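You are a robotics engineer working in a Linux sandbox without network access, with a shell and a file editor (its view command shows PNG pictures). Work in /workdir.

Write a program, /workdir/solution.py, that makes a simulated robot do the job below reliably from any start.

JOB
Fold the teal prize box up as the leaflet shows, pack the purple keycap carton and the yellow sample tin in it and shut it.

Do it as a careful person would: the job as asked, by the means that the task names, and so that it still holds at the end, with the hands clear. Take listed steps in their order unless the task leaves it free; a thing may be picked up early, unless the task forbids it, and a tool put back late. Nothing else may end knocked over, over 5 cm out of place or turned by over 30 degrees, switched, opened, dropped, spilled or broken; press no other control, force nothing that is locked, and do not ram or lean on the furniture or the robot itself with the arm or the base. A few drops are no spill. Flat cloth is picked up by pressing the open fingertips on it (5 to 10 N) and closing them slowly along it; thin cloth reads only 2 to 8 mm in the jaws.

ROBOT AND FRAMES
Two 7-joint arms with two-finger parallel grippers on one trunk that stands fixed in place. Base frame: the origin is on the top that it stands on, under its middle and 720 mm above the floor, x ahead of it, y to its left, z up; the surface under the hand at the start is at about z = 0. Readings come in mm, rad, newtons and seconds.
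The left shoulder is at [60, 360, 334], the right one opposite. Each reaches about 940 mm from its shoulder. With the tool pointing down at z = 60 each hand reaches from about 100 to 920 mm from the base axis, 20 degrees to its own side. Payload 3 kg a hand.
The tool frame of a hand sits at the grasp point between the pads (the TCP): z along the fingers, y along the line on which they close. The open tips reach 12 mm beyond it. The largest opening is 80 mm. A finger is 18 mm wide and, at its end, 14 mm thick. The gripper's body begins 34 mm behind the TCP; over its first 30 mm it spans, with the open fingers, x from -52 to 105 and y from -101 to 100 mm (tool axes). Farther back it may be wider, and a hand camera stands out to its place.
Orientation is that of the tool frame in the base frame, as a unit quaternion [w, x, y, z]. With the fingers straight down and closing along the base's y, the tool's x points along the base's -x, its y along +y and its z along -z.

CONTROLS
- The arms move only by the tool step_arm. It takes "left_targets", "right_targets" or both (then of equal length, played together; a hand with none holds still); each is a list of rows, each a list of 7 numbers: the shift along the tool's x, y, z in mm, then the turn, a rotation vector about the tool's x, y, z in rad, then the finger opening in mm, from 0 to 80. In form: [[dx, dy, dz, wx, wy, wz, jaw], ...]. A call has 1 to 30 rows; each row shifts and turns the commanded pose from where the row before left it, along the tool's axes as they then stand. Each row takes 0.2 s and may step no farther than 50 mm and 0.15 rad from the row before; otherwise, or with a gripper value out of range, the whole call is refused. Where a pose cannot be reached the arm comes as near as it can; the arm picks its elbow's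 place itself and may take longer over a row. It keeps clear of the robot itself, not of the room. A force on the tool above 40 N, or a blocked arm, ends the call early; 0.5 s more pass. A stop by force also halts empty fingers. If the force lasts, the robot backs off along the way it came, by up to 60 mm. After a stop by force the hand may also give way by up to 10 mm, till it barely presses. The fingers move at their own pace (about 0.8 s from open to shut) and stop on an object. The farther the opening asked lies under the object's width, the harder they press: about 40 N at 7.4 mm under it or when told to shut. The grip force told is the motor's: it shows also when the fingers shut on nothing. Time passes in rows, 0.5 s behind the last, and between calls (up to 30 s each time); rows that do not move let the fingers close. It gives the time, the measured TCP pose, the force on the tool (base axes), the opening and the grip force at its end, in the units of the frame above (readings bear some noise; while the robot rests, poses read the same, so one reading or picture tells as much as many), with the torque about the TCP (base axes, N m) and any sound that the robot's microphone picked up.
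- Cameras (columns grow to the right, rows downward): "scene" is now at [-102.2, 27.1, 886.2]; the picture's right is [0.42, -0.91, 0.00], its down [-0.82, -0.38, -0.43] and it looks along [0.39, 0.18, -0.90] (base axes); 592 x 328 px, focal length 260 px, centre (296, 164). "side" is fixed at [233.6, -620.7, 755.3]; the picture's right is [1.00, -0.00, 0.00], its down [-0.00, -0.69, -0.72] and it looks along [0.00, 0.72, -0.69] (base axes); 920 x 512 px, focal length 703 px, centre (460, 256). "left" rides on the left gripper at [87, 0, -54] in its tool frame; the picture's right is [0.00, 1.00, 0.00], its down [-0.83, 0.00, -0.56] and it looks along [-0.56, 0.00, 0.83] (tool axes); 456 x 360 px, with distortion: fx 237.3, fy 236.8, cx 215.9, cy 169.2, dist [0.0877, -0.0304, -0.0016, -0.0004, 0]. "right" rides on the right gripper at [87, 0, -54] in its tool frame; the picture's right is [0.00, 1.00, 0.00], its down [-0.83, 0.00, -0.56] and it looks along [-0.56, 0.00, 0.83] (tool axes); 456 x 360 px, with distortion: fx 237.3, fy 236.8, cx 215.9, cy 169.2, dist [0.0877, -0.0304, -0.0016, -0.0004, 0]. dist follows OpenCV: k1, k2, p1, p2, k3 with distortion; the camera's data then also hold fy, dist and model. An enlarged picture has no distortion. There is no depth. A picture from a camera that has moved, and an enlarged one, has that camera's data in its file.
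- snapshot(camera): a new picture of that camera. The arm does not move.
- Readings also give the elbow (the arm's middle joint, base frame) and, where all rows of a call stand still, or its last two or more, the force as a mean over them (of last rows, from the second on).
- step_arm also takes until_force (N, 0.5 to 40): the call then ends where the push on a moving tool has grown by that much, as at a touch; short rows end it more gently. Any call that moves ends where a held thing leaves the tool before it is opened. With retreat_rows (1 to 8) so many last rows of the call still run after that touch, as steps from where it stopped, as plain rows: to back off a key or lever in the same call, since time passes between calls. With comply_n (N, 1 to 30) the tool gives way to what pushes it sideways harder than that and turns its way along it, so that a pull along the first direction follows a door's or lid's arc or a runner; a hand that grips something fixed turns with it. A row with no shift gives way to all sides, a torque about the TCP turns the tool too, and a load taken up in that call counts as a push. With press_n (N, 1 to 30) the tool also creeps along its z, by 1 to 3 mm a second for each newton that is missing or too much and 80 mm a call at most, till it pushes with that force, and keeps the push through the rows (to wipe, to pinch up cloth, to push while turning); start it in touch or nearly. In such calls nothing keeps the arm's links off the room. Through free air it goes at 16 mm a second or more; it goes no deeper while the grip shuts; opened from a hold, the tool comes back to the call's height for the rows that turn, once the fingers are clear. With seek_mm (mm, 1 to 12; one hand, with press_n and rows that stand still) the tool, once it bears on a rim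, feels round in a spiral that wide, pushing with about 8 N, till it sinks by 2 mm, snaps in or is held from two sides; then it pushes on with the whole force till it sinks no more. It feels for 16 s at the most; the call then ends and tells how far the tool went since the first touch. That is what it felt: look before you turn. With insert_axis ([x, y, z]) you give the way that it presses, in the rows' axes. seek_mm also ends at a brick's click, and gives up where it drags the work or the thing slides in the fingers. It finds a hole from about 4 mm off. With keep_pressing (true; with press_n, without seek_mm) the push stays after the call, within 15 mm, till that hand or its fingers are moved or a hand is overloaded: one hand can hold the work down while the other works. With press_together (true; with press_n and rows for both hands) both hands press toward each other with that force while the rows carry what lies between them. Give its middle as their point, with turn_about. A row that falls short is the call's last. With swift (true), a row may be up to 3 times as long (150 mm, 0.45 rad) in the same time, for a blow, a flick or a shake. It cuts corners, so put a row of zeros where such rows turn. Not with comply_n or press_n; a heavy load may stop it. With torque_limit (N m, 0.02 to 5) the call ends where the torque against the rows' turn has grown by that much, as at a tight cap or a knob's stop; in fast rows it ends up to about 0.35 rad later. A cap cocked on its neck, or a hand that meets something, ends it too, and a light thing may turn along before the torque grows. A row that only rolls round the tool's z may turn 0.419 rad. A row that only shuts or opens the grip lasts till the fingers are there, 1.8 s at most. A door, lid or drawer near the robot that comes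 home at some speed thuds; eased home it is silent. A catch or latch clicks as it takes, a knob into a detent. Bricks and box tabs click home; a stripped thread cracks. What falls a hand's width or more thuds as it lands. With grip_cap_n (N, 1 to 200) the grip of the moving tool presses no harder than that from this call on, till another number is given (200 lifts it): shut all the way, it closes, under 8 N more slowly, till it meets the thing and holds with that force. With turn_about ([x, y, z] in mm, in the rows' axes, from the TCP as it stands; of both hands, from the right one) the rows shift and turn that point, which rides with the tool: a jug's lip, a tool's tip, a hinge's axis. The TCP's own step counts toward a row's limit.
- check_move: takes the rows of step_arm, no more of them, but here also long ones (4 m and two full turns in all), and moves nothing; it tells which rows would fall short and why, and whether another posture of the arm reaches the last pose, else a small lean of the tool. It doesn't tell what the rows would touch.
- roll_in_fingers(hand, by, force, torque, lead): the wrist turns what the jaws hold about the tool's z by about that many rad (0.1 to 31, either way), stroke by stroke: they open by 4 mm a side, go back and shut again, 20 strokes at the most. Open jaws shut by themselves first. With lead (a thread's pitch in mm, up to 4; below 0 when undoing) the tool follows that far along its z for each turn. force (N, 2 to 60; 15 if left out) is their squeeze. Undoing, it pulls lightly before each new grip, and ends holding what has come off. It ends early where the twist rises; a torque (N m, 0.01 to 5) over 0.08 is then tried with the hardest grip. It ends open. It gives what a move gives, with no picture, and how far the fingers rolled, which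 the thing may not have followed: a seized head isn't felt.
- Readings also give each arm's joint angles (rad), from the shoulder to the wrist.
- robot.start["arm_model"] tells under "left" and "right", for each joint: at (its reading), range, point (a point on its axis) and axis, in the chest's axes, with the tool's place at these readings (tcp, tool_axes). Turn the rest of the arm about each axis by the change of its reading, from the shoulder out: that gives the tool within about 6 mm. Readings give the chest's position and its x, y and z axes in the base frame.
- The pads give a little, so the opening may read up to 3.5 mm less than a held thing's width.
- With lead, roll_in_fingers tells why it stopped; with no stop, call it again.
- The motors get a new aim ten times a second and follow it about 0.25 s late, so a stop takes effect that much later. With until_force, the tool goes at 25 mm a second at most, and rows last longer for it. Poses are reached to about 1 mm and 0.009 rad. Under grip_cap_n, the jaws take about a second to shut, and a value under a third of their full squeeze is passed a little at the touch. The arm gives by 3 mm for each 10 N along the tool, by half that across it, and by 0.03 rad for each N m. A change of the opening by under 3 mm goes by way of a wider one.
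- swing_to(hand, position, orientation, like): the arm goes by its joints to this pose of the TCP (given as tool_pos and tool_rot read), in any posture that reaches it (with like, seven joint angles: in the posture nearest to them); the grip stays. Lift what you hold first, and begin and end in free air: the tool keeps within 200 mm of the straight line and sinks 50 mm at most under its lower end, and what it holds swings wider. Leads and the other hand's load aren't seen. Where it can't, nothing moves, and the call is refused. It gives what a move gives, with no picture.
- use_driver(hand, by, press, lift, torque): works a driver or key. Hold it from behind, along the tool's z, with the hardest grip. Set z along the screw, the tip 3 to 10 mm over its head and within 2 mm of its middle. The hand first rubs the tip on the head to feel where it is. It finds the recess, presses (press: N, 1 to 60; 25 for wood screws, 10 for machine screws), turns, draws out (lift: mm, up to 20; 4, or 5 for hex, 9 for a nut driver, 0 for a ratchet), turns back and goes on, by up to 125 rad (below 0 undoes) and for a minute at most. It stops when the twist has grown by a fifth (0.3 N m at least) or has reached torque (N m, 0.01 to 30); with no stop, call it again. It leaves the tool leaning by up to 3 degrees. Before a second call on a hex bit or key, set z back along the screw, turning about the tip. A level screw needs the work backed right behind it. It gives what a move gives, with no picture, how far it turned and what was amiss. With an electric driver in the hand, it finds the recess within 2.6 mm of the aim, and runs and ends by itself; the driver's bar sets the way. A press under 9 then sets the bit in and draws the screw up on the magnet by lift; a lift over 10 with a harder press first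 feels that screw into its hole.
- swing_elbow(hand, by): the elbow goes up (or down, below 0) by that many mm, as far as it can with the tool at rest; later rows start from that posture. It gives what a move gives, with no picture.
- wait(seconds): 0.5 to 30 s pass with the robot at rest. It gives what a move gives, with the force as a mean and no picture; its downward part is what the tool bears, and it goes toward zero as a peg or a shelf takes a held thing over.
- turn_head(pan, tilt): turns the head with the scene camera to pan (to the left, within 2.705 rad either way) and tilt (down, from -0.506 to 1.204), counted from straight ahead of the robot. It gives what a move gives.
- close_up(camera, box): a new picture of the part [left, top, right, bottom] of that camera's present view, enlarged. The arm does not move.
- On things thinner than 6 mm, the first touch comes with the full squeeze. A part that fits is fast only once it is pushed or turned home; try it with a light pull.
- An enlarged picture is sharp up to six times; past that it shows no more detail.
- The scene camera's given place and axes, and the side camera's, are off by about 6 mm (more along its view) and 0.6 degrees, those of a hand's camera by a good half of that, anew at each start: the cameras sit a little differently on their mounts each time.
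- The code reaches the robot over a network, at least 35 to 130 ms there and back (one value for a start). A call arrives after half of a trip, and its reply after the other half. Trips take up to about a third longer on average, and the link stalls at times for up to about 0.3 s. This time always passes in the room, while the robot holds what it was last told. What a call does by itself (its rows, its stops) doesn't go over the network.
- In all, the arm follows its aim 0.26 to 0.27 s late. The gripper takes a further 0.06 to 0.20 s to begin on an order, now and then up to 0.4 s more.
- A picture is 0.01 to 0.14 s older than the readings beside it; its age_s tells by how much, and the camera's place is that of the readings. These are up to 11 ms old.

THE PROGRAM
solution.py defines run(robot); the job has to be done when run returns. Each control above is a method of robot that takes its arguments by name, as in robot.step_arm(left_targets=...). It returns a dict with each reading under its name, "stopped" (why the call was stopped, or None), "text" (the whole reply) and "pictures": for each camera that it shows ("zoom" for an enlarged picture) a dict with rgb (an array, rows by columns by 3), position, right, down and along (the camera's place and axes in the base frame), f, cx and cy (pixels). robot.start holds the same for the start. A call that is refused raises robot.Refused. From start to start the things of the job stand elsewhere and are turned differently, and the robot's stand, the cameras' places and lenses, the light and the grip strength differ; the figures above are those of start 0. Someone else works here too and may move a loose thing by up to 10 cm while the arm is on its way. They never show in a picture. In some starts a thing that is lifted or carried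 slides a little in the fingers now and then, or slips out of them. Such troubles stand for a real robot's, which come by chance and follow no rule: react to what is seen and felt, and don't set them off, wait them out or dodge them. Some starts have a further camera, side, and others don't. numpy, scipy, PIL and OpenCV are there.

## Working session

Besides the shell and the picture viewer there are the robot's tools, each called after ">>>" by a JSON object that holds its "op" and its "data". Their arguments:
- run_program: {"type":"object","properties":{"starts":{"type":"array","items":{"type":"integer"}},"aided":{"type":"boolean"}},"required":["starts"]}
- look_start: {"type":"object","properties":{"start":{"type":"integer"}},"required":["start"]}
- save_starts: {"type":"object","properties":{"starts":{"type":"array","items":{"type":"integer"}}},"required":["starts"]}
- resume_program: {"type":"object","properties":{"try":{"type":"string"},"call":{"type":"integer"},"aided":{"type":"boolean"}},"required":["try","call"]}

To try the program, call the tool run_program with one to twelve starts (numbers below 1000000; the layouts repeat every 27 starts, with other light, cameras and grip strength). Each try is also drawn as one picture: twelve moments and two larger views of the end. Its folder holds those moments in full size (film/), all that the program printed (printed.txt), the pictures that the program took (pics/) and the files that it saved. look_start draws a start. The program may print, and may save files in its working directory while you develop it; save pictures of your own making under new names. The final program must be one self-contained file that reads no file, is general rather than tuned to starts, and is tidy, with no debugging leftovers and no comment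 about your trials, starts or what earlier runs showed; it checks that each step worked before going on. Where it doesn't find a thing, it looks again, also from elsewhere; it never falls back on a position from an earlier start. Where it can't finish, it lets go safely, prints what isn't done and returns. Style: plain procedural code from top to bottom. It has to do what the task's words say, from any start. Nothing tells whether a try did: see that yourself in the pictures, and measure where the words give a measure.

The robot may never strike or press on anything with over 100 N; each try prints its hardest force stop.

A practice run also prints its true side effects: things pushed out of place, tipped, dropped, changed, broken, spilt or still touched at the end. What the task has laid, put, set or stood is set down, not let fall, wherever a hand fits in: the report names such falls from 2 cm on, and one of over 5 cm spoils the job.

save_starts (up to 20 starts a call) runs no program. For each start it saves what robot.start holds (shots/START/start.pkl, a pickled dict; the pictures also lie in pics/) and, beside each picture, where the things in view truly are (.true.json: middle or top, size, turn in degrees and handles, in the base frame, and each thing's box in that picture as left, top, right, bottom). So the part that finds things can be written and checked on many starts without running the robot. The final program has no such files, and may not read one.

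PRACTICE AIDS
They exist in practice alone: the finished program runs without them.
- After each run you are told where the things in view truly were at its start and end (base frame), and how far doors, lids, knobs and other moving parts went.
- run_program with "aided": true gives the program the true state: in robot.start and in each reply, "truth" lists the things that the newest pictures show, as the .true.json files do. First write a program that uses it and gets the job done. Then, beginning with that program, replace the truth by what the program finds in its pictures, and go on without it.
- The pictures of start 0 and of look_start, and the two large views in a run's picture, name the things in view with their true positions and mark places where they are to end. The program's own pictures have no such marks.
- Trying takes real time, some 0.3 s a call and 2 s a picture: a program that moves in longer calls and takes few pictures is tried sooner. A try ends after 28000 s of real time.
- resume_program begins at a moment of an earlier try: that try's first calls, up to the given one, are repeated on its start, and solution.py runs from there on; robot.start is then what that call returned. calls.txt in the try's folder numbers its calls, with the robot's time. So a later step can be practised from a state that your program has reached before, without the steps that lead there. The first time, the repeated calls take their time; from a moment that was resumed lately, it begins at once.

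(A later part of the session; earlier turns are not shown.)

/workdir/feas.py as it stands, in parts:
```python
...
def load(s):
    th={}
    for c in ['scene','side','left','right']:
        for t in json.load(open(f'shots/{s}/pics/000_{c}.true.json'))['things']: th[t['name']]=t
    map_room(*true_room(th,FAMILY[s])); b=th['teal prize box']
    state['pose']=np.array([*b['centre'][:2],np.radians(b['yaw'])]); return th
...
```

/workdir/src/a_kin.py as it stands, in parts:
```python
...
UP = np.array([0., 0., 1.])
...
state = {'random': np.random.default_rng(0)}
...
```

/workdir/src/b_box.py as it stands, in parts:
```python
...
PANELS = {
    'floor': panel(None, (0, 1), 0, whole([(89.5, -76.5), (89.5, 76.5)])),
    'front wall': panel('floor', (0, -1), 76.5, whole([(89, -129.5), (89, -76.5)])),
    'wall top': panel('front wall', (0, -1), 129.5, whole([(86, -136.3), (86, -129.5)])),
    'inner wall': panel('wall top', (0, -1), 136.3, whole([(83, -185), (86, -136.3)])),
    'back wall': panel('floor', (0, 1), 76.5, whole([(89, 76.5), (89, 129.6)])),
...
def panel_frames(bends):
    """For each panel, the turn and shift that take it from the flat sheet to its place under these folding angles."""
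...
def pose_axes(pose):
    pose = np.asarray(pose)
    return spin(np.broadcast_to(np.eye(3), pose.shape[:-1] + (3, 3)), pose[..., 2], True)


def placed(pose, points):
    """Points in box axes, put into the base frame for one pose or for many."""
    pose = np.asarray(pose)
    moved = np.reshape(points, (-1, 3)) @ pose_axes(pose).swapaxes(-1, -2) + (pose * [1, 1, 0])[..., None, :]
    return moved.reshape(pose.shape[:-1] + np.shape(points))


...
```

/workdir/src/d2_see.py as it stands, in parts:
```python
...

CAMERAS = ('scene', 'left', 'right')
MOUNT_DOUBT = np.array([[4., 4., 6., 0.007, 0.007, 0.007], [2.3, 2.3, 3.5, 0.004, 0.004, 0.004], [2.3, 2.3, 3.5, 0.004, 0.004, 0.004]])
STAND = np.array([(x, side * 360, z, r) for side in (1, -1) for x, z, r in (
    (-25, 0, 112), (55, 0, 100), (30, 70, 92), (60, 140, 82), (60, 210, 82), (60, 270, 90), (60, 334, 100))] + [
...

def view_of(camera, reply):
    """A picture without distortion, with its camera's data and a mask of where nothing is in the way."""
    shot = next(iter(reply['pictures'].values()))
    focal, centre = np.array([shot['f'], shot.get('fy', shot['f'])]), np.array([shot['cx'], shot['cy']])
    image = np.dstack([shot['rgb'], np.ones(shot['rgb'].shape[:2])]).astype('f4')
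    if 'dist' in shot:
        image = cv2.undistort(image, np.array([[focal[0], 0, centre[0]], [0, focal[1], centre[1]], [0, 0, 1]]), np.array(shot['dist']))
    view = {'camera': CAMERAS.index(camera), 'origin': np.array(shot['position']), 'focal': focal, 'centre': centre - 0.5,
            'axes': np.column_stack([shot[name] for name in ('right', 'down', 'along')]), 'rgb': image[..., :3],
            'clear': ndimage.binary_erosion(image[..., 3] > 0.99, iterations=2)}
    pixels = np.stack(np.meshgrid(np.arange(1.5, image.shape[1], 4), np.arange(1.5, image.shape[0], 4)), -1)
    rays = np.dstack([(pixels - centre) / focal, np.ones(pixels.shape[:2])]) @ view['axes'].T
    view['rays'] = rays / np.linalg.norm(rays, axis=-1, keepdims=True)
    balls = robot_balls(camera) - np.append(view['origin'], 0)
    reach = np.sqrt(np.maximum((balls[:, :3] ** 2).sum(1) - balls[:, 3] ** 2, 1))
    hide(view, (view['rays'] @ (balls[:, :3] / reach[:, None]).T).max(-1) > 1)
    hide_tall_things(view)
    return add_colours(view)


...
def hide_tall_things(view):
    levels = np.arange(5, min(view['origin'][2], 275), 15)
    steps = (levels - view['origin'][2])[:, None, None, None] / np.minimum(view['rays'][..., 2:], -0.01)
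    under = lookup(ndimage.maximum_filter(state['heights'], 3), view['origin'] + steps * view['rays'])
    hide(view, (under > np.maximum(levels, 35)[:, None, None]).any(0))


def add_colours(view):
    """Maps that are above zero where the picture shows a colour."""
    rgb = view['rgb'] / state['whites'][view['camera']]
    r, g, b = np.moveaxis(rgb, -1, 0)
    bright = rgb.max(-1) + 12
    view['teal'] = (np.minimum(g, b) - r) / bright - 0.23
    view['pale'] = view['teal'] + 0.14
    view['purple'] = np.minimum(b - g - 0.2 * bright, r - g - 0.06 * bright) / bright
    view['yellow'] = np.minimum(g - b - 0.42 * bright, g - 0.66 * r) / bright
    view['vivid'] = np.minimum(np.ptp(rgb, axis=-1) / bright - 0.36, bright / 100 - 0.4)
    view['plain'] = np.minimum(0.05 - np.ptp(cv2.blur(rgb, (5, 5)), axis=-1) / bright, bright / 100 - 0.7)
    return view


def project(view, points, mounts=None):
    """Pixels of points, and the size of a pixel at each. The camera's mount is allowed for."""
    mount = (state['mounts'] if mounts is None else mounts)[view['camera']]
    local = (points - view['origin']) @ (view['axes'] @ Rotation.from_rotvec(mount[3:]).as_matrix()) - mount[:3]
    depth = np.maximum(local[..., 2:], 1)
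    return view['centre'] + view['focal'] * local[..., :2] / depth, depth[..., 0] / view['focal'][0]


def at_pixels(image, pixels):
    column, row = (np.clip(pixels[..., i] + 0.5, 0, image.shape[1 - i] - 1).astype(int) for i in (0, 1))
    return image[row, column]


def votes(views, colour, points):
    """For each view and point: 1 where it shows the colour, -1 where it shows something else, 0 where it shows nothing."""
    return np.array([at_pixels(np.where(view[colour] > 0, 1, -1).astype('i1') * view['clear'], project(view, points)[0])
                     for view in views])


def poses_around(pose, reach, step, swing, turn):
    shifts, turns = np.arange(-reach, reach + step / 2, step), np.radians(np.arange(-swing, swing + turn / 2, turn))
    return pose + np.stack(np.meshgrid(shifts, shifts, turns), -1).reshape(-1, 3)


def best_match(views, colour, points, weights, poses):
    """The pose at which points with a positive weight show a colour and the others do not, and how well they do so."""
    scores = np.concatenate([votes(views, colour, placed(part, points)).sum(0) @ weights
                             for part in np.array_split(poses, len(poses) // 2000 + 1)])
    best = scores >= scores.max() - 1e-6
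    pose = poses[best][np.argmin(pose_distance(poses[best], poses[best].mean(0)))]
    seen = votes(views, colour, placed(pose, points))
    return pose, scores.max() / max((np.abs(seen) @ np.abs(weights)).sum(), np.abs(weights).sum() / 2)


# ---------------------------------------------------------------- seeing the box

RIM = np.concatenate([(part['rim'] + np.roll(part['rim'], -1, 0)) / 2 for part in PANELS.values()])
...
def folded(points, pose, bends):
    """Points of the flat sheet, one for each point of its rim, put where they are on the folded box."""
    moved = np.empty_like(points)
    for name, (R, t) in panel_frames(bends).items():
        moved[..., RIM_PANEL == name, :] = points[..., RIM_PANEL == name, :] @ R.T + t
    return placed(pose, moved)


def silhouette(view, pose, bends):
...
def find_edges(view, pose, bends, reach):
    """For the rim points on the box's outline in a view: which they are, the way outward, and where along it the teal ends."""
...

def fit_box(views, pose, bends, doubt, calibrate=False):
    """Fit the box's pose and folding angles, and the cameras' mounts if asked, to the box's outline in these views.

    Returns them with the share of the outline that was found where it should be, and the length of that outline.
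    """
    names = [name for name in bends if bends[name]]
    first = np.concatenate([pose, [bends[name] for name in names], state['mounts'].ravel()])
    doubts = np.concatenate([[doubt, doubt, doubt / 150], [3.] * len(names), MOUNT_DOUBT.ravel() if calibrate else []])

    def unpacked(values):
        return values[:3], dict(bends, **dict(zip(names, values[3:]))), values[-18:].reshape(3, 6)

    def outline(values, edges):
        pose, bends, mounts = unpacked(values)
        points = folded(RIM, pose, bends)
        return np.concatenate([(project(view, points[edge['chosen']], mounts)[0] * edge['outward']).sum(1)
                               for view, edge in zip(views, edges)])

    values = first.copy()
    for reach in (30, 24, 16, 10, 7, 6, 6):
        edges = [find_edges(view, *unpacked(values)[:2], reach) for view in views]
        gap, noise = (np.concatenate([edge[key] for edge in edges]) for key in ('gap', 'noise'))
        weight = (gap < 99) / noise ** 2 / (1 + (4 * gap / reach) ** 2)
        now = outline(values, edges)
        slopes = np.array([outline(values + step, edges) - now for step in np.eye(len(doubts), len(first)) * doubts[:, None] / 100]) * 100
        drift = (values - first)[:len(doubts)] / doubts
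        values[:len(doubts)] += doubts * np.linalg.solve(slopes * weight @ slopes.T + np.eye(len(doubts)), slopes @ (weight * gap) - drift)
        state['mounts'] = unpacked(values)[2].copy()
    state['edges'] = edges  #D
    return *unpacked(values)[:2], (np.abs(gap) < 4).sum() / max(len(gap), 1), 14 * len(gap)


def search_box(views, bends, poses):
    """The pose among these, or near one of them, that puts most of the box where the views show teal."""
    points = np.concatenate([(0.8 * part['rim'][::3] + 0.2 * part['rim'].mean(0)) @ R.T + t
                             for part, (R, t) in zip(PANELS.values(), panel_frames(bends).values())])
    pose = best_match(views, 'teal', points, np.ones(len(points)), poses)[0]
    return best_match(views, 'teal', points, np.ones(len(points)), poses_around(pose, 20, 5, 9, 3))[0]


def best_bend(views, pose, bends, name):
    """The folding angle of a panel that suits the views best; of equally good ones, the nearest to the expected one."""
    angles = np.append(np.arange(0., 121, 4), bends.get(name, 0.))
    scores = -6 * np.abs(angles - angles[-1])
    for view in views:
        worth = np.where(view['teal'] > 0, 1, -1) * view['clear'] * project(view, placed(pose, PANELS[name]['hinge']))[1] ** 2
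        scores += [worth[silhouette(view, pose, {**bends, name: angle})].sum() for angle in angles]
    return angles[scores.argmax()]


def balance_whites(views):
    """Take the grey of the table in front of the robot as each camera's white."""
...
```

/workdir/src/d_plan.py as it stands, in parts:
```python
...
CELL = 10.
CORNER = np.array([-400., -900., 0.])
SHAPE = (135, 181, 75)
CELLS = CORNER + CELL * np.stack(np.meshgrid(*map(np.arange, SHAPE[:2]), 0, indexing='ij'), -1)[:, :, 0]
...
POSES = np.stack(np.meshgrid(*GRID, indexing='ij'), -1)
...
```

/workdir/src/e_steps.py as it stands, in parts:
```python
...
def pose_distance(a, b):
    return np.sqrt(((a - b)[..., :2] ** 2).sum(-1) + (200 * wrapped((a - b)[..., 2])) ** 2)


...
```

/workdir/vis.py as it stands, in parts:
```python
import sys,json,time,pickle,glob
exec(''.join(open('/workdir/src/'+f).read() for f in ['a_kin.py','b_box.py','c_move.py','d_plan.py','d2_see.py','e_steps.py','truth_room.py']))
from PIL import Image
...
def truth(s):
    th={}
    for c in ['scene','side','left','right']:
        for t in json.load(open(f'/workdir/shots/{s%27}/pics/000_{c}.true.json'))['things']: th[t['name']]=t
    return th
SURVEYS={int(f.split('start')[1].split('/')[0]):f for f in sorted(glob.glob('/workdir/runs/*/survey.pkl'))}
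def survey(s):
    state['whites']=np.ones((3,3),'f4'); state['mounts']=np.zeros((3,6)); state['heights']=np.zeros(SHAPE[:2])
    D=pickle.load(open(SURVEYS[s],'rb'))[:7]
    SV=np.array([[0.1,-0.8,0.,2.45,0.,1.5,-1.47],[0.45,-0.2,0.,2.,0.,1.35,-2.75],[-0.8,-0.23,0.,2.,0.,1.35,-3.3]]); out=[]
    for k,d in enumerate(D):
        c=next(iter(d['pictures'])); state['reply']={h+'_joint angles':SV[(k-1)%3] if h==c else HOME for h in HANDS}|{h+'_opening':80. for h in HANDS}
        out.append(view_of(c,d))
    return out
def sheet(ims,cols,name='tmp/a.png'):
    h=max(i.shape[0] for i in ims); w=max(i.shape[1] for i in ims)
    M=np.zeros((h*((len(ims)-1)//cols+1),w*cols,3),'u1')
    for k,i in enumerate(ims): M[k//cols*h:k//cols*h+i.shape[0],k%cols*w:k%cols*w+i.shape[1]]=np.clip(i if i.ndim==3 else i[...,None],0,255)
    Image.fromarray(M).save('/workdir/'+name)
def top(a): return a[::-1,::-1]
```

View /workdir/tmp/a.png

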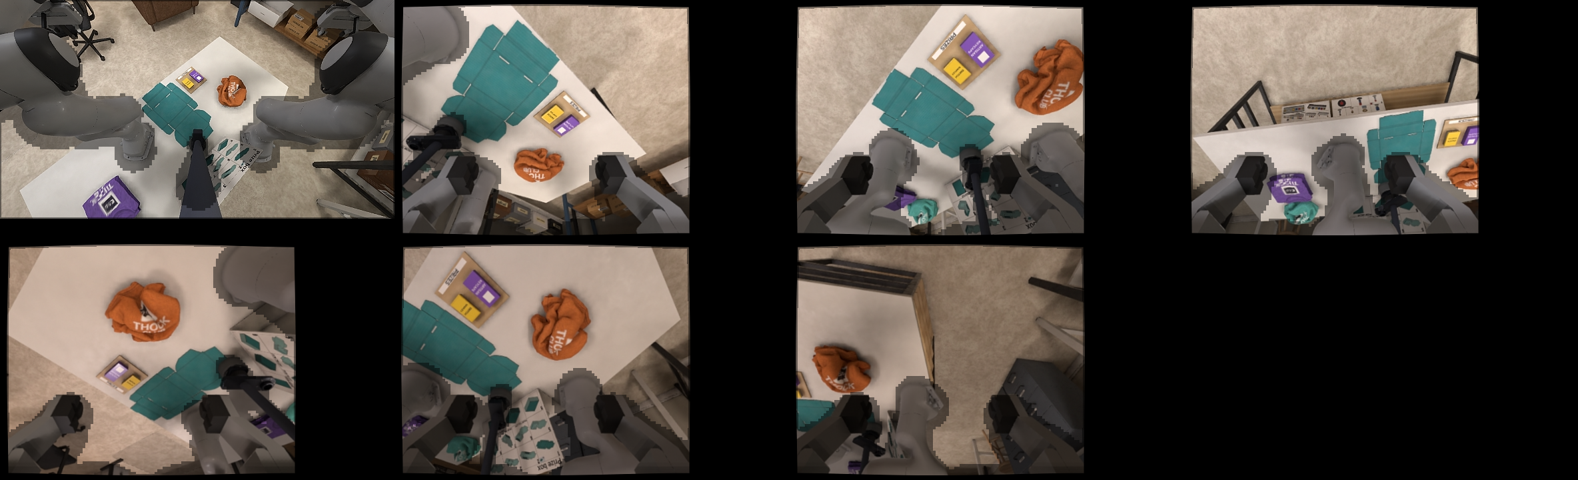

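```bash
cd /workdir && python3 - <<'E'
s=open('src/d2_see.py').read()
s=s.replace('''    view = {'camera': CAMERAS.index(camera), 'origin': np.array(shot['position']), 'focal': focal, 'centre': centre - 0.5,
            'axes': np.column_stack([shot[name] for name in ('right', 'down', 'along')]), 'rgb': image[..., :3],
            'clear': ndimage.binary_erosion(image[..., 3] > 0.99, iterations=2)}
''','''    view = {'camera': CAMERAS.index(camera), 'told': (np.array(shot['position']), np.array([shot[name] for name in SHOT_AXES]).T),
            'focal': focal, 'centre': centre - 0.5, 'rgb': image[..., :3],
            'clear': ndimage.binary_erosion(image[..., 3] > 0.99, iterations=2)}
    view = mounted(view, state['mounts'])
''')
s=s.replace('''def view_of(camera, reply):''','''def mounted(view, mounts):
    """The view with its camera's place corrected for the way that the camera sits on its mount."""
    (origin, axes), mount = view['told'], mounts[view['camera']]
    return dict(view, origin=origin + axes @ mount[:3], axes=axes @ Rotation.from_rotvec(mount[3:]).as_matrix())


def view_of(camera, reply):''')
s=s.replace('''CAMERAS = ('scene', 'left', 'right')
''','''CAMERAS = ('scene', 'left', 'right')
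SHOT_AXES = ('right', 'down', 'along')
''')
s=s.replace('''def project(view, points, mounts=None):
    """Pixels of points, and the size of a pixel at each. The camera's mount is allowed for."""
    mount = (state['mounts'] if mounts is None else mounts)[view['camera']]
    local = (points - view['origin']) @ (view['axes'] @ Rotation.from_rotvec(mount[3:]).as_matrix()) - mount[:3]
''','''def project(view, points):
    """Pixels of points, and the size of a pixel at each."""
    local = (points - view['origin']) @ view['axes']
''')
a=s.index('def best_match'); b=s.index('# ---------------------------------------------------------------- seeing the box')
s=s[:a]+'''def best_match(views, colour, inside, outside, poses):
    """The pose at which the inside points show a colour and the outside points do not, and in how many views they do so."""
    points = np.vstack([inside, outside])
    weights = np.concatenate([np.full(len(part), sign * 0.5 / max(len(part), 1)) for sign, part in ((1, inside), (-1, outside))])
    scores = np.concatenate([votes(views, colour, placed(part, points)).sum(0) @ weights
                             for part in np.array_split(poses, len(poses) // 2000 + 1)])
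    best = poses[scores >= scores.max() - 1e-6]
    return best[pose_distance(best, best.mean(0)).argmin()], scores.max()


'''+s[b:]
a=s.index('def fit_box'); b=s.index('def best_bend')
s=s[:a]+'''def fit_box(views, pose, bends, doubt, calibrate=False):
    """Fit the box's pose and folding angles, and the cameras' mounts if asked, to the box's outline in these views.

    The result also tells the share of the outline that was found where it should be, and the length of that outline.
    """
    names = [name for name in bends if bends[name]]
    first = np.concatenate([pose, [bends[name] for name in names], state['mounts'].ravel()])
    doubts = np.concatenate([[doubt, doubt, doubt / 150], [3.] * len(names), MOUNT_DOUBT.ravel() if calibrate else []])

    def unpacked(values):
        return {'pose': values[:3], 'bends': {**bends, **dict(zip(names, values[3:]))}, 'mounts': values[-18:].reshape(3, 6)}

    def outline(values, edges):
        fit = unpacked(values)
        points = folded(RIM, fit['pose'], fit['bends'])
        return np.concatenate([(project(mounted(view, fit['mounts']), points[edge['chosen']])[0] * edge['outward']).sum(1)
                               for view, edge in zip(views, edges)])

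    values = first.copy()
    for reach in np.maximum(doubt * np.array([1, 0.8, 0.55, 0.33, 0, 0, 0]), 6):
        fit = unpacked(values)
        edges = [find_edges(mounted(view, fit['mounts']), fit['pose'], fit['bends'], reach) for view in views]
        gap, noise = (np.concatenate([edge[key] for edge in edges]) for key in ('gap', 'noise'))
        weight = (gap < 99) / noise ** 2 / (1 + (4 * gap / reach) ** 2)
        now = outline(values, edges)
        slopes = 100 * np.array([outline(values + step, edges) - now for step in np.eye(len(doubts), len(first)) * doubts[:, None] / 100])
        drift = (values - first)[:len(doubts)] / doubts
        values[:len(doubts)] += doubts * np.linalg.solve(slopes * weight @ slopes.T + np.eye(len(doubts)), slopes @ (weight * gap) - drift)
    state['edges'] = edges  #D
    return dict(unpacked(values), share=(np.abs(gap) < 4).sum() / max(len(gap), 1), length=14 * len(gap))


def search_box(views, bends, poses):
    """The pose among these, or near one of them, that puts most of the box where the views show teal."""
    points = np.concatenate([(0.8 * part['rim'][::3] + 0.2 * part['rim'].mean(0)) @ R.T + t
                             for part, (R, t) in zip(PANELS.values(), panel_frames(bends).values())])
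    pose = best_match(views, 'teal', points, points[:0], poses.reshape(-1, 3))[0]
    return best_match(views, 'teal', points, points[:0], poses_around(pose, 25, 5, 9, 3))[0]


'''+s[b:]
open('src/d2_see.py','w').write(s)
E
cat > src/d3_room.py <<'E'


# ---------------------------------------------------------------- seeing the room

PRIZES = {'purple keycap carton': {'colour': 'purple', 'size': np.array([50., 95.]), 'across': -32.},
          'yellow sample tin': {'colour': 'yellow', 'size': np.array([48., 78.]), 'across': 34.5}}
DRAWINGS = [(u, w) for w in (236, 151) for u in (-150, -50, 50, 150)] + [(-155, 62), (-27, 60), (127, 56)]
MARGINS = [(u, w) for w in (236, 151) for u in (-205, -100, 0, 100, 205)] + [
    (u, w) for w in (275, 195, 107) for u in (-150, -50, 50, 150)] + [(-95, 60), (45, 60), (80, 60), (185, 56)]


def local_cells(pose):
    """Each cell of the map in the axes of a thing."""
    return np.moveaxis((CELLS - pose * [1, 1, 0]) @ pose_axes(pose), -1, 0)[:2]


def find_leaflet(views):
    """Heights of the leaflet on its stand, which is told by the pattern of its drawings."""
    drawings, margins = (np.array([(u, 0.485 * w - 99, 0.875 * w) for u, w in spots]) for spots in (DRAWINGS, MARGINS))
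    pose = best_match(views, 'pale', drawings, margins, poses_around(np.array([250., 0, 0]), 550, 25, 175, 10))[0]
    drawings, margins = ((points[:, None] + [(0, 0, 0), (16, 0, 0), (-16, 0, 0), (0, 5, 9), (0, -5, -9)]).reshape(-1, 3)
                         for points in (drawings, margins))
    pose, score = best_match(views, 'pale', drawings, margins, poses_around(pose, 24, 4, 10, 2))
    state['leaflet'] = pose, score  #D
    u, v = local_cells(pose)
    return np.clip(1.9 * (v + 106), 0, 272) * (np.abs(u) < 218) * (v < 104) * (score > 0.3)


def find_prize(views, name, within):
    """The pose of a prize in a part of the map, or None."""
    colour, half = PRIZES[name]['colour'], PRIZES[name]['size'] / 2
    rim = np.array([(a, b) for a in np.linspace(-1, 1, 5) for b in np.linspace(-1, 1, 9) if max(abs(a), abs(b)) == 1])

    def rings(*gaps):
        return np.array([[*point, 15.5] for gap in gaps for point in rim * (half + gap)])

    spots = CELLS[within & ndimage.binary_dilation((votes(views, colour, CELLS + 15 * UP) > 0).any(0))]
    if len(spots) == 0:
        return None
    poses = (spots[:, None] + np.outer(np.radians(np.arange(0, 180, 15)), UP)).reshape(-1, 3)
    pose = best_match(views, colour, rings(-7), rings(14), poses)[0]
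    for reach in (9, 3):
        pose, score = best_match(views, colour, rings(-1, -3, -6), rings(1.5, 4, 7, 10), poses_around(pose, reach, reach / 4, reach, reach / 4))
    state['score'] = score  #D
    return pose if score > 0.5 else None


def find_other_things(views):
    """Heights of whatever else stands on the table: all that shows a strong colour in every view of it."""
    for view in views:
        box = ndimage.binary_dilation(silhouette(view, state['pose'], state['bends']), iterations=3) & (view['pale'] > 0)
        view['thing'] = ndimage.binary_fill_holes(ndimage.binary_closing(ndimage.binary_opening((view['vivid'] > 0) & ~box), iterations=3))
    heights = np.zeros(SHAPE[:2])
    for z in range(5, 100, 10):
        seen = votes(views, 'thing', CELLS + z * UP)
        solid = (seen.min(0) >= 0) & (seen.max(0) > 0)
        heights[solid & (ndimage.maximum_filter(heights, 3) >= z - 5)] = z + 5
    return heights


def find_table(views, covered):
    """The table top: the convex shape round its plain parts and the things on it."""
    seen = votes(views, 'plain', CELLS)
    parts = ndimage.label(ndimage.binary_opening((seen.min(0) >= 0) & (seen.max(0) > 0), iterations=2) | covered)[0]
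    table = np.isin(parts, parts[covered])
    hull = cv2.convexHull(np.argwhere(table)[:, ::-1].astype('i4'))
    return cv2.fillConvexPoly(np.zeros(SHAPE[:2], 'u1'), hull, 1) > 0
E
sed -i "s/'d2_see.py',/'d2_see.py','d3_room.py',/" vis.py
cat > tmp/t11.py <<'E'
exec(open('/workdir/vis.py').read())
import os
ims=[]; out={}
for s in (list(map(int,sys.argv[1:])) or sorted(SURVEYS)):
    t=time.time(); V_=survey(s); balance_whites(V_); th=truth(s)
    def err(p,n,m=2*np.pi):
        if n not in th or p is None: return p if p is None else p*[1,1,57.3]
        b=th[n]; T=np.array([*b['centre'][:2],np.radians(b['yaw'])]); return np.array([*(p-T)[:2],np.degrees((p[2]-T[2]+m/2)%m-m/2)])
    t0=time.time(); H=state['heights']=find_leaflet(V_); t1=time.time()
    for v in V_: hide_tall_things(v)
    fits=[fit_box(V_,search_box(V_,{},part),{},30,True) for part in np.split(POSES[::2,::2],4,2)]
    fit=max(fits,key=lambda f:f['share']); t2=time.time()
    state.update(pose=fit['pose'],bends={},mounts=fit['mounts']); V_=[mounted(v,fit['mounts']) for v in V_]
    P={}; sc=[]
    for n in PRIZES: P[n]=find_prize(V_,n,np.ones(SHAPE[:2],bool)); sc.append(state['score'])
    t3=time.time()
    O=find_other_things(V_)
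    seen=votes(V_,'plain',CELLS)
    print(s,'leaf',err(state['leaflet'][0],'leaflet'),'%.1f'%state['leaflet'][1],'box',err(fit['pose'],'teal prize box'),sorted([round(float(f['share']),2) for f in fits])[2:],[str(err(P[n],n,np.pi)) for n in P],np.array(sc),'t',np.diff([t,t0,t1,t2,t3,time.time()]))
    out[s]=dict(H=H,O=O,P=P,fit=fit,seen=seen)
pickle.dump(out,open('tmp/t11.pkl','wb'))
E
python3 tmp/t11.py
```

```text
0 leaf [-146.  -96.  133.] 1.3 box [-1.7  1.1  0.2] [0.31, 0.97] ['[-2.5  2.  -0.5]', '[-1.2  1.5  0.2]'] [4.5 4. ] t [1.5 1.7 2.6 0.4 0.2]
1 leaf [-6. -5. -1.] 2.5 box [-0.5  0.8 -0.7] [0.94, 0.95] ['[ 104.  -830.5   -1.8]', '[-1.8  4.   2. ]'] [2.7 1.2] t [0.9 1.5 2.9 0.5 0.2]
2 leaf [-129. -133.  133.] 1.4 box [ 0.1 -0.3  0.1] [0.32, 0.99] ['[ 0.2 -0.2  0.7]', '[ 0.5 -0.8 -0.8]'] [3.1 3.2] t [0.9 1.5 3.  0.5 0.3]
3 leaf [-146. -137.  137.] 1.2 box [ 0.3  0.4 -0.1] [0.38, 0.98] ['[-0.8 -0.8 -0.8]', '[-0.5 -2.2  0.8]'] [3.4 3.7] t [0.9 1.4 2.5 0.4 0.2]
4 leaf [-5.  3.  0.] 3.0 box [-0.2 -1.5  0.2] [0.96, 0.96] ['[-0.8 -1.8  0.3]', '[-1.   2.2  1.8]'] [2.8 2.1] t [0.9 1.4 2.6 0.5 0.3]
5 leaf [-5. 10.  0.] 2.4 box [0.5 0.4 0.3] [0.98, 0.98] ['[ 1.8  1.  -1. ]', '[-1.8  4.2 -1.8]'] [3.1 3. ] t [1.1 1.4 2.6 0.5 0.3]
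6 leaf [-195.  -46.  139.] 1.4 box [-1.5  0.8 -0.5] [0.47, 0.97] ['[1.  1.2 0. ]', '[-2.5 -3.2  3. ]'] [4.5 3.3] t [0.9 1.4 3.1 0.5 0.3]
7 leaf [ 12. 109.   0.] 1.9 box [-0.1 -0.5  0.1] [0.96, 0.96] ['[-1.   0.2  0.2]', '[-4.2 -2.5  0.2]'] [3.1 1.7] t [1.1 2.1 4.1 0.8 0.3]
8 leaf [2. 5. 0.] 2.7 box [ 0.5  0.4 -0.4] [0.36, 0.96] ['[1.  0.5 1.2]', '[-2.5  3.8 -0.2]'] [2.1 2.7] t [1.3 2.2 3.1 0.5 0.2]
9 leaf [-5. -2.  0.] 2.9 box [-1.4 -1.  -0.1] [0.39, 0.98] ['[-2.8 -1.   1. ]', '[-3.   0.   3.3]'] [3.3 2.7] t [0.9 1.5 3.2 0.8 0.3]
10 leaf [-8.  7. -1.] 2.6 box [1.5 0.1 0.3] [0.97, 0.97] ['[ 0.2 -1.2  2.5]', '[-2.8 -3.   2.5]'] [2. 2.] t [1.2 1.9 3.1 0.6 0.2]
11 leaf [-179. -104.  149.] 1.1 box [-1.6 -3.5 -0.2] [0.45, 0.99] ['[-1.  -3.   1.2]', '[-1.8 -5.8  0.5]'] [3.4 2.9] t [0.9 1.5 2.7 0.4 0.2]
12 leaf [-2.  8. -1.] 2.1 box [ 1.9  0.4 -0.1] [0.31, 0.98] ['[ 3.2 -1.5 -0.8]', '[-3.   0.5  0. ]'] [2.6 2.4] t [0.9 1.3 2.6 0.5 0.2]
13 leaf [-1.  6. -1.] 2.5 box [-1.9  0.2 -0.6] [0.98, 0.98] ['[-1.5  1.5 -0.8]', '[-1.8  0.8  2.2]'] [3.5 2.9] t [0.9 1.4 2.9 0.5 0.3]
14 leaf [-3.  9.  0.] 2.5 box [-0.2  0.3 -0. ] [0.97, 0.97] ['[ 0.8 -0.2  0. ]', '[-1.8  2.2  8.2]'] [4.  2.7] t [0.9 1.4 2.7 0.4 0.2]
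15 leaf [-4.  4.  1.] 2.8 box [-0.7 -2.   0.2] [0.36, 0.98] ['[-0.2  0.  -0.3]', '[-10.2   2.5  -1.7]'] [3.  1.8] t [0.9 1.5 2.5 0.4 0.2]
16 leaf [0. 6. 1.] 2.4 box [-0.9 -0.7 -0.5] [0.42, 0.96] ['[-3.   0.  -0.3]', '[-4.  -3.5  3.5]'] [3.3 2.6] t [0.9 1.3 2.9 0.5 0.2]
17 leaf [-141.  -79.  131.] 1.4 box [-1.1  1.6 -0.3] [0.45, 0.99] ['[0.8 2.  1.5]', '[1.8 0.5 2.3]'] [3.6 2.9] t [0.9 1.5 2.4 0.4 0.2]
18 leaf [-3.  7.  0.] 2.2 box [-0.6  0.8 -0.3] [0.42, 0.99] ['[ 185.8 -816.8   83. ]', '[-2.   5.8 -2.5]'] [2.6 0.7] t [1.  2.  2.5 0.5 0.3]
19 leaf [-133. -112.  131.] 1.5 box [-0.7  1.4  0.4] [0.47, 0.94] ['[-1.8 -1.   0. ]', '[-1.2 -0.8 -1.5]'] [4.  3.2] t [1.  1.4 3.  0.4 0.2]
20 leaf [-146. -100.  137.] 1.3 box [ 1.5 -0.3 -0. ] [0.36, 0.99] ['[-0.5 -1.   0.8]', '[-0.5 -1.2  2.3]'] [3.9 3.7] t [0.9 1.4 2.7 0.5 0.3]
21 leaf [-145.  -92.  141.] 1.0 box [-0.7 -0.7  0.1] [0.46, 0.96] ['[-1.5 -2.   2.5]', '[-2.  -2.5  1. ]'] [4.1 3.5] t [1.3 1.5 2.7 0.4 0.3]
22 leaf [-3. -4. -1.] 2.5 box [ 0.3 -1.1  0. ] [0.33, 0.99] ['[ 132.  -844.   -19.5]', '[-3.   4.  -3.8]'] [2.4 1.2] t [0.9 1.6 2.7 0.5 0.3]
23 leaf [-10.  -4.  -3.] 2.2 box [-1.6  2.  -0.7] [0.99, 0.99] ['[ 210.  -828.   -52.3]', '[-5.8  8.8  0.3]'] [2.4 1.7] t [1.  1.6 3.5 0.5 0.2]
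24 leaf [-7.  2. -1.] 2.6 box [ 0.7  0.8 -0.1] [0.98, 0.98] ['[2.5 1.  0. ]', '[-0.2  3.  -3. ]'] [3.1 2.7] t [1.  1.4 2.6 0.5 0.2]
25 leaf [-5.  3.  0.] 2.3 box [ 0.7 -0.3  0.1] [0.97, 0.97] ['[ 1.  -4.  -3.5]', '[-3.2  1.5  3.2]'] [1.8 2.3] t [0.9 1.6 2.5 0.5 0.2]
26 leaf [-6.  0.  1.] 2.4 box [-0.4 -0.2  0.2] [0.37, 0.98] ['[ 179.  -800.5   71.5]', '[-0.8  9.2 13.8]'] [2.5 0.6] t [1.  1.4 2.5 0.5 0.2]
```

```bash
cd /workdir && cat > tmp/t12.py <<'E'
exec(open('/workdir/vis.py').read())
R=pickle.load(open('tmp/t11.pkl','rb')); ims=[]
for s in (15,14,26,18,23,6):
    V_=survey(s); balance_whites(V_); th=truth(s); V_=[mounted(v,R[s]['fit']['mounts']) for v in V_]
    a,b=th['purple keycap carton'],th['yellow sample tin']; pose=np.array([*(np.array(a['centre'])+b['centre'])[:2]/2,np.radians(a['yaw'])])
    uu,vv=np.meshgrid(np.arange(-100,100,1.),np.arange(65,-65,-1.)); row=[]
    for v in V_:
        px=project(v,placed(pose,np.dstack([uu,vv,uu*0+24])))[0]; cl=at_pixels(v['clear'],px)
        if cl.mean()<0.3: continue
        im=at_pixels(v['rgb'],px)*np.where(cl,1,0.4)[...,None]; m=np.dstack([at_pixels(v['yellow'],px)>0,cl*0.3,at_pixels(v['purple'],px)>0])*255
        row.append(np.vstack([im,m]))
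    row=(row+[np.zeros((260,200,3))]*4)[:4]; ims.append(np.hstack(row))
sheet(ims,2)
E
python3 tmp/t12.py
```

```text
(no output)
```

View /workdir/tmp/a.png

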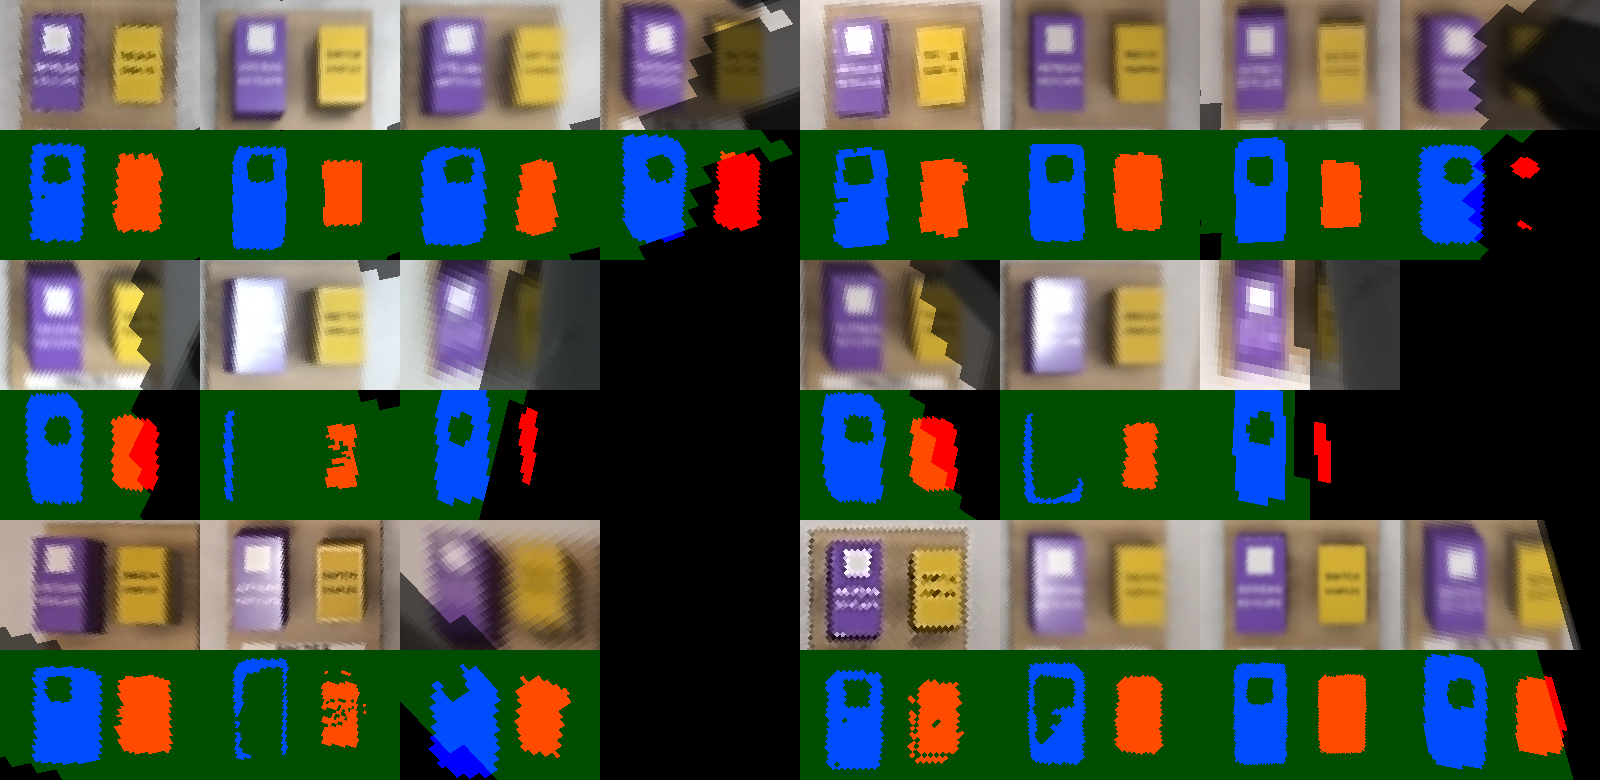

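```bash
cd /workdir && cat > tmp/t13.py <<'E'
exec(open('/workdir/vis.py').read())
R=pickle.load(open('tmp/t11.pkl','rb')); D={k:[] for k in ('carton','tin','board','table','orange')}
for s in SURVEYS:
    V_=survey(s); balance_whites(V_); th=truth(s); V_=[mounted(v,R[s]['fit']['mounts']) for v in V_]
    a,b=th['purple keycap carton'],th['yellow sample tin']; pose=np.array([*(np.array(a['centre'])+b['centre'])[:2]/2,np.radians(a['yaw'])])
    g=lambda us,vs,z:placed(pose,np.array([(u,v,z) for u in us for v in vs],float))
    pts={'carton':g((-53,-41,-29),(-35,-28,-21),24),'tin':g((29,41,53),(-26,-20,20,26),24),'board':g((-4,0,4),(-30,0,30),7),'table':g((-100,100),(-30,0,30),0)}
    if 'orange t-shirt' in th: pts['orange']=th['orange t-shirt']['centre']+np.array([(x,y,20) for x in (-40,0,40) for y in (-40,0,40)])
    for v in V_:
        for k,p in pts.items():
            px=project(v,p)[0]; cl=at_pixels(v['clear'],px)
            if cl.all(): D[k].append(np.median(at_pixels(v['rgb']/state['whites'][v['camera']],px),0))
np.set_printoptions(precision=2)
for k,c in D.items():
    c=np.array(c); r,g,b=c.T; m=c.max(1)+12
    print(k,len(c)); 
    for n,x in (('g-b',(g-b)/m),('r-g',(r-g)/m),('max',m)): print('   ',n,np.percentile(x,[0,2,10,50,90,98,100]))
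E
python3 tmp/t13.py
```

```text
carton 120
    g-b [-0.51 -0.51 -0.51 -0.47 -0.28 -0.06  0.02]
    r-g [-0.01  0.    0.07  0.17  0.2   0.21  0.21]
    max [144.12 147.55 160.11 186.46 233.85 263.94 272.93]
tin 104
    g-b [0.45 0.45 0.48 0.54 0.57 0.58 0.59]
    r-g [0.06 0.09 0.12 0.14 0.14 0.15 0.16]
    max [179.59 184.03 194.61 220.96 246.6  252.53 257.32]
board 119
    g-b [-0.32 -0.29 -0.04  0.15  0.25  0.44  0.49]
    r-g [0.04 0.08 0.1  0.13 0.15 0.17 0.19]
    max [118.39 121.05 129.32 151.74 171.94 202.05 211.21]
table 80
    g-b [-0.07 -0.05 -0.01 -0.    0.01  0.03  0.06]
    r-g [-0.04 -0.02 -0.01  0.    0.01  0.03  0.05]
    max [162.79 167.39 177.75 201.45 232.2  243.41 251.43]
orange 95
    g-b [0.12 0.15 0.18 0.23 0.25 0.27 0.28]
    r-g [0.25 0.29 0.32 0.38 0.41 0.42 0.42]
    max [115.3  119.07 132.88 163.   190.95 215.46 229.22]
```

```bash
cd /workdir && python3 - <<'E'
s=open('src/d2_see.py').read()
s=s.replace('''np.minimum(b - g - 0.2 * bright, r - g - 0.06 * bright) / bright''','''np.minimum(b - g - 0.11 * bright, r - g - 0.025 * bright) / bright''')
s=s.replace('''np.minimum(g - b - 0.42 * bright, g - 0.66 * r) / bright''','''np.minimum(g - b - 0.34 * bright, g - r + 0.23 * bright) / bright''')
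a=s.index('def best_match'); b=s.index('# ---------------------------------------------------------------- seeing the box')
s=s[:a]+'''def best_match(views, colour, inside, outside, poses, pass_mark=0.):
    """The pose at which the inside points show a colour and the outside points do not, and its score.

    Each view adds up to 1 to the score, less the pass mark.
    """
    points = np.vstack([inside, outside])
    weights = np.concatenate([np.full(len(part), sign * 0.5 / max(len(part), 1)) for sign, part in ((1, inside), (-1, outside))])
    scores = []
    for part in np.array_split(poses, len(poses) // 2000 + 1):
        seen = votes(views, colour, placed(part, points))
        scores.extend(seen.sum(0) @ weights - pass_mark * np.abs(seen).sum(0) @ np.abs(weights))
    best = poses[np.array(scores) >= max(scores) - 1e-6]
    return best[pose_distance(best, best.mean(0)).argmin()], max(scores)


'''+s[b:]
open('src/d2_see.py','w').write(s)
s=open('src/d3_room.py').read()
s=s.replace('''    pose, score = best_match(views, 'pale', drawings, margins, poses_around(pose, 24, 4, 10, 2))
''','''    near = [poses_around(pose + placed(pose * UP, shift * U), 25, 5, 10, 2.5) for shift in (-100, -50, 0, 50, 100)]
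    pose, score = best_match(views, 'pale', drawings, margins, np.vstack(near))
''')
s=s.replace('''rings(-7), rings(14), poses)[0]''','''rings(-7), rings(12, 30), poses, 0.55)[0]''')
s=s.replace('''poses_around(pose, reach, reach / 4, reach, reach / 4))
''','''poses_around(pose, reach, reach / 4, reach, reach / 4), 0.3)
''').replace('score > 0.5 else','score > 0.15 else')
open('src/d3_room.py','w').write(s)
E
python3 tmp/t11.py | cut -c1-150
```

```text
0 leaf [-150.   -95.   132.5] 1.3 box [-1.7  1.1  0.2] [0.31, 0.97] ['[-2.2 -1.   0.2]', '[ 1.   0.  -1.2]'] [2.3 2.5] t [1.1 2.9 4.4 1.  0.6]
1 leaf [-4. -6.  0.] 2.5 box [-0.5  0.8 -0.7] [0.94, 0.95] ['[ 2.5 -1.2  2.7]', '[-1.8  5.2  5.7]'] [0.4 0.9] t [1.9 3.8 4.6 1.1 0.5]
2 leaf [-135.  -125.   132.5] 1.4 box [ 0.1 -0.3  0.1] [0.32, 0.99] ['[-1.2  0.5  1.5]', '[0.5 0.  0.7]'] [1.6 2.1] t [1.8 4.2 5.4 1.1 0.5]
3 leaf [-145. -135.  135.] 1.3 box [ 0.3  0.4 -0.1] [0.38, 0.98] ['[-0.8 -1.5 -0.8]', '[-1.2  0.  -0.8]'] [2.1 2.5] t [1.5 2.5 3.7 0.7 0.4]
4 leaf [-3.   5.   1.5] 2.9 box [-0.2 -1.5  0.2] [0.96, 0.96] ['[-2.2 -2.5  1.8]', '[-3.2  1.5  0.3]'] [1.3 2.1] t [1.2 2.7 4.  0.9 0.4]
5 leaf [-3.  13.   0.5] 2.4 box [0.5 0.4 0.3] [0.98, 0.98] ['[ 3.2  0.2 -0.2]', '[-1.  2. -1.]'] [1.3 2.1] t [1.4 3.4 4.5 1.  0.4]
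6 leaf [-190.   -45.   137.5] 1.4 box [-1.5  0.8 -0.5] [0.47, 0.97] ['[1.  0.5 2.3]', '[-0.2 -3.2 -1.5]'] [2.1 2.1] t [1.3 3.2 4.9 1.  0.4]
7 leaf [-1.7  0.4  0. ] 2.9 box [-0.1 -0.5  0.1] [0.96, 0.96] ['[-2.5 -2.  -0.5]', '[-2.   0.5 -3.5]'] [1.6 1.2] t [1.4 3.4 4.7 1.1 0.5]
8 leaf [-1. -3.  0.] 2.8 box [ 0.5  0.4 -0.4] [0.36, 0.96] ['[ 0.2  1.5 -4. ]', '[-1.8  1.5  0.5]'] [0.8 2.1] t [1.1 2.6 3.3 0.8 0.3]
9 leaf [-3.   0.  -0.5] 2.8 box [-1.4 -1.  -0.1] [0.39, 0.98] ['[-0.5 -0.2  1. ]', '[-4.5  0.   0.2]'] [1.6 2.3] t [0.9 1.9 3.  0.8 0.3]
10 leaf [-7.   3.  -1.5] 2.6 box [1.5 0.1 0.3] [0.97, 0.97] ['[ 0.2 -1.2 -1.2]', '[0.2 0.  0.2]'] [0.9 1.7] t [1.3 3.2 3.5 0.8 0.3]
11 leaf [-170.  -105.   147.5] 1.1 box [-1.6 -3.5 -0.2] [0.45, 0.99] ['[-0.2 -3.8 -1.8]', '[-1.8 -1.8 -0.3]'] [1.6 1.9] t [1.3 2.9 3.9 1.  0.4]
12 leaf [-3.  9.  0.] 2.1 box [ 1.9  0.4 -0.1] [0.31, 0.98] ['[ 4.  -0.8  3.7]', '[-2.2  1.2 -1.5]'] [1.3 1.5] t [1.4 3.  4.3 1.1 0.3]
13 leaf [-4.   3.  -1.5] 2.4 box [-1.9  0.2 -0.6] [0.98, 0.98] ['[-0.8  1.5 -0.8]', '[-1.8  0.   3.7]'] [1.8 2.1] t [0.9 2.2 3.9 0.7 0.4]
14 leaf [-5.  7. -1.] 2.5 box [-0.3  0.3 -0. ] [0.96, 0.97] ['[-2.2 -0.2 -2.3]', '[-1.8  0.   1.5]'] [2. 2.] t [1.4 3.6 5.3 1.3 0.6]
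15 leaf [-6.   7.   0.5] 2.8 box [-0.7 -2.   0.2] [0.36, 0.98] ['[ 0.5 -2.2 -1. ]', '[-4.  -1.2 -3.3]'] [1.2 1.6] t [1.5 3.7 5.1 1.3 0.5]
16 leaf [ 0.   5.  -0.5] 2.3 box [-0.9 -0.7 -0.5] [0.42, 0.96] ['[-3.  -0.8 -1. ]', '[-4.  -2.  -0.3]'] [1.6 1.9] t [1.5 4.1 4.9 1.2 0.5]
17 leaf [-150.  -85.  135.] 1.4 box [-1.1  1.6 -0.3] [0.45, 0.99] ['[ 1.   2.8 -0.8]', '[ 0.2 -0.2  1.5]'] [1.9 2.1] t [1.7 3.3 4.9 1.1 0.5]
18 leaf [-4.   3.  -0.5] 2.3 box [-0.6  0.8 -0.3] [0.42, 0.99] ['[-1.   0.2  1.2]', '[-2.5  4.2 -0.2]'] [0.5 0.7] t [1.7 3.8 4.8 1.  0.4]
19 leaf [-135.  -115.   132.5] 1.4 box [-0.7  1.4  0.4] [0.47, 0.94] ['[-0.2 -0.2  3. ]', '[-2.   0.   0.8]'] [1.8 2.5] t [1.3 3.7 4.1 1.1 0.5]
20 leaf [-140.  -105.   137.5] 1.3 box [ 1.5 -0.3 -0. ] [0.36, 0.99] ['[ 0.2 -1.8  1.5]', '[ 1.  -1.2 -3. ]'] [2.1 2.7] t [1.3 3.4 5.  1.1 0.4]
21 leaf [-145.  -90.  140.] 1.0 box [-0.7 -0.7  0.1] [0.46, 0.96] ['[-0.8 -0.5  1. ]', '[-1.  -2.5  4. ]'] [2.  2.4] t [1.3 3.3 4.1 1.  0.6]
22 leaf [-6.  -3.  -1.5] 2.5 box [ 0.3 -1.1  0. ] [0.33, 0.99] ['[ 1.2 -1.5  0. ]', '[-3.8  1.8  3. ]'] [0.7 0.8] t [1.6 3.6 4.3 1.  0.4]
23 leaf [-8.  -7.  -2.5] 2.2 box [-1.6  2.  -0.7] [0.99, 0.99] ['[-0.2  1.2  0.2]', '[-7.2  9.5 -5.7]'] [0.5 0.7] t [1.  2.6 3.5 1.  0.4]
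24 leaf [-5.  0.  0.] 2.5 box [ 0.8  0.8 -0.1] [0.98, 0.98] ['[3.2 0.2 2.3]', '[-2.5  0.8  3.8]'] [1.7 1.9] t [1.3 3.2 4.6 0.8 0.4]
25 leaf [-7.   1.   0.5] 2.3 box [ 0.7 -0.3  0.1] [0.97, 0.97] ['[ 2.8 -3.  -0.5]', '[-1.8  0.  -0.5]'] [0.9 1.8] t [1.1 2.7 3.3 1.  0.3]
26 leaf [-7.  1.  1.] 2.3 box [-0.4 -0.2  0.2] [0.37, 0.98] ['[ 4.5 -2.   1. ]', '[-3.   3.   0.3]'] [0.6 0.4] t [1.  2.7 3.9 0.9 0.4]
```

```bash
cd /workdir && cat > tmp/t14.py <<'E'
exec(open('/workdir/vis.py').read())
R=pickle.load(open('tmp/t11.pkl','rb')); ims=[]
for s in sorted(R):
    r=R[s]; V_=survey(s); balance_whites(V_); state['heights']=r['H']
    for v in V_: hide_tall_things(v)
    V_=[mounted(v,r['fit']['mounts']) for v in V_]; state.update(pose=r['fit']['pose'],bends={})
    O=find_other_things(V_)
    box=np.zeros(SHAPE[:2],'u1')
    for n,p in PANELS.items(): cv2.fillPoly(box,[np.round((placed(state['pose'],p['outline'])-CORNER)[:,1::-1]/CELL).astype('i4')],1)
    T=find_table(V_,(O>0)|(box>0))
    seen=votes(V_,'plain',CELLS); pl=(seen.min(0)>=0)&(seen.max(0)>0)
    im=np.zeros(SHAPE[:2]+(3,)); im[T]=(90,90,90); im[pl]+=(50,50,50); im[np.abs(seen).sum(0)==0]+=(0,0,70)
    im[box>0]=(0,170,170); im[r['H']>0]=(255,255,255); im[O>0]=np.column_stack([O[O>0]*0+255,O[O>0]*2.2,O[O>0]*0])
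    ims.append(np.ascontiguousarray(top(im)).repeat(2,0).repeat(2,1)[20:,10:-10]); ims[-1]=np.ascontiguousarray(ims[-1].clip(0,255).astype('u1')); cv2.putText(ims[-1],str(s),(4,16),0,0.55,(255,255,0))
sheet(ims,5)
E
python3 tmp/t14.py
```

```text
(no output)
```

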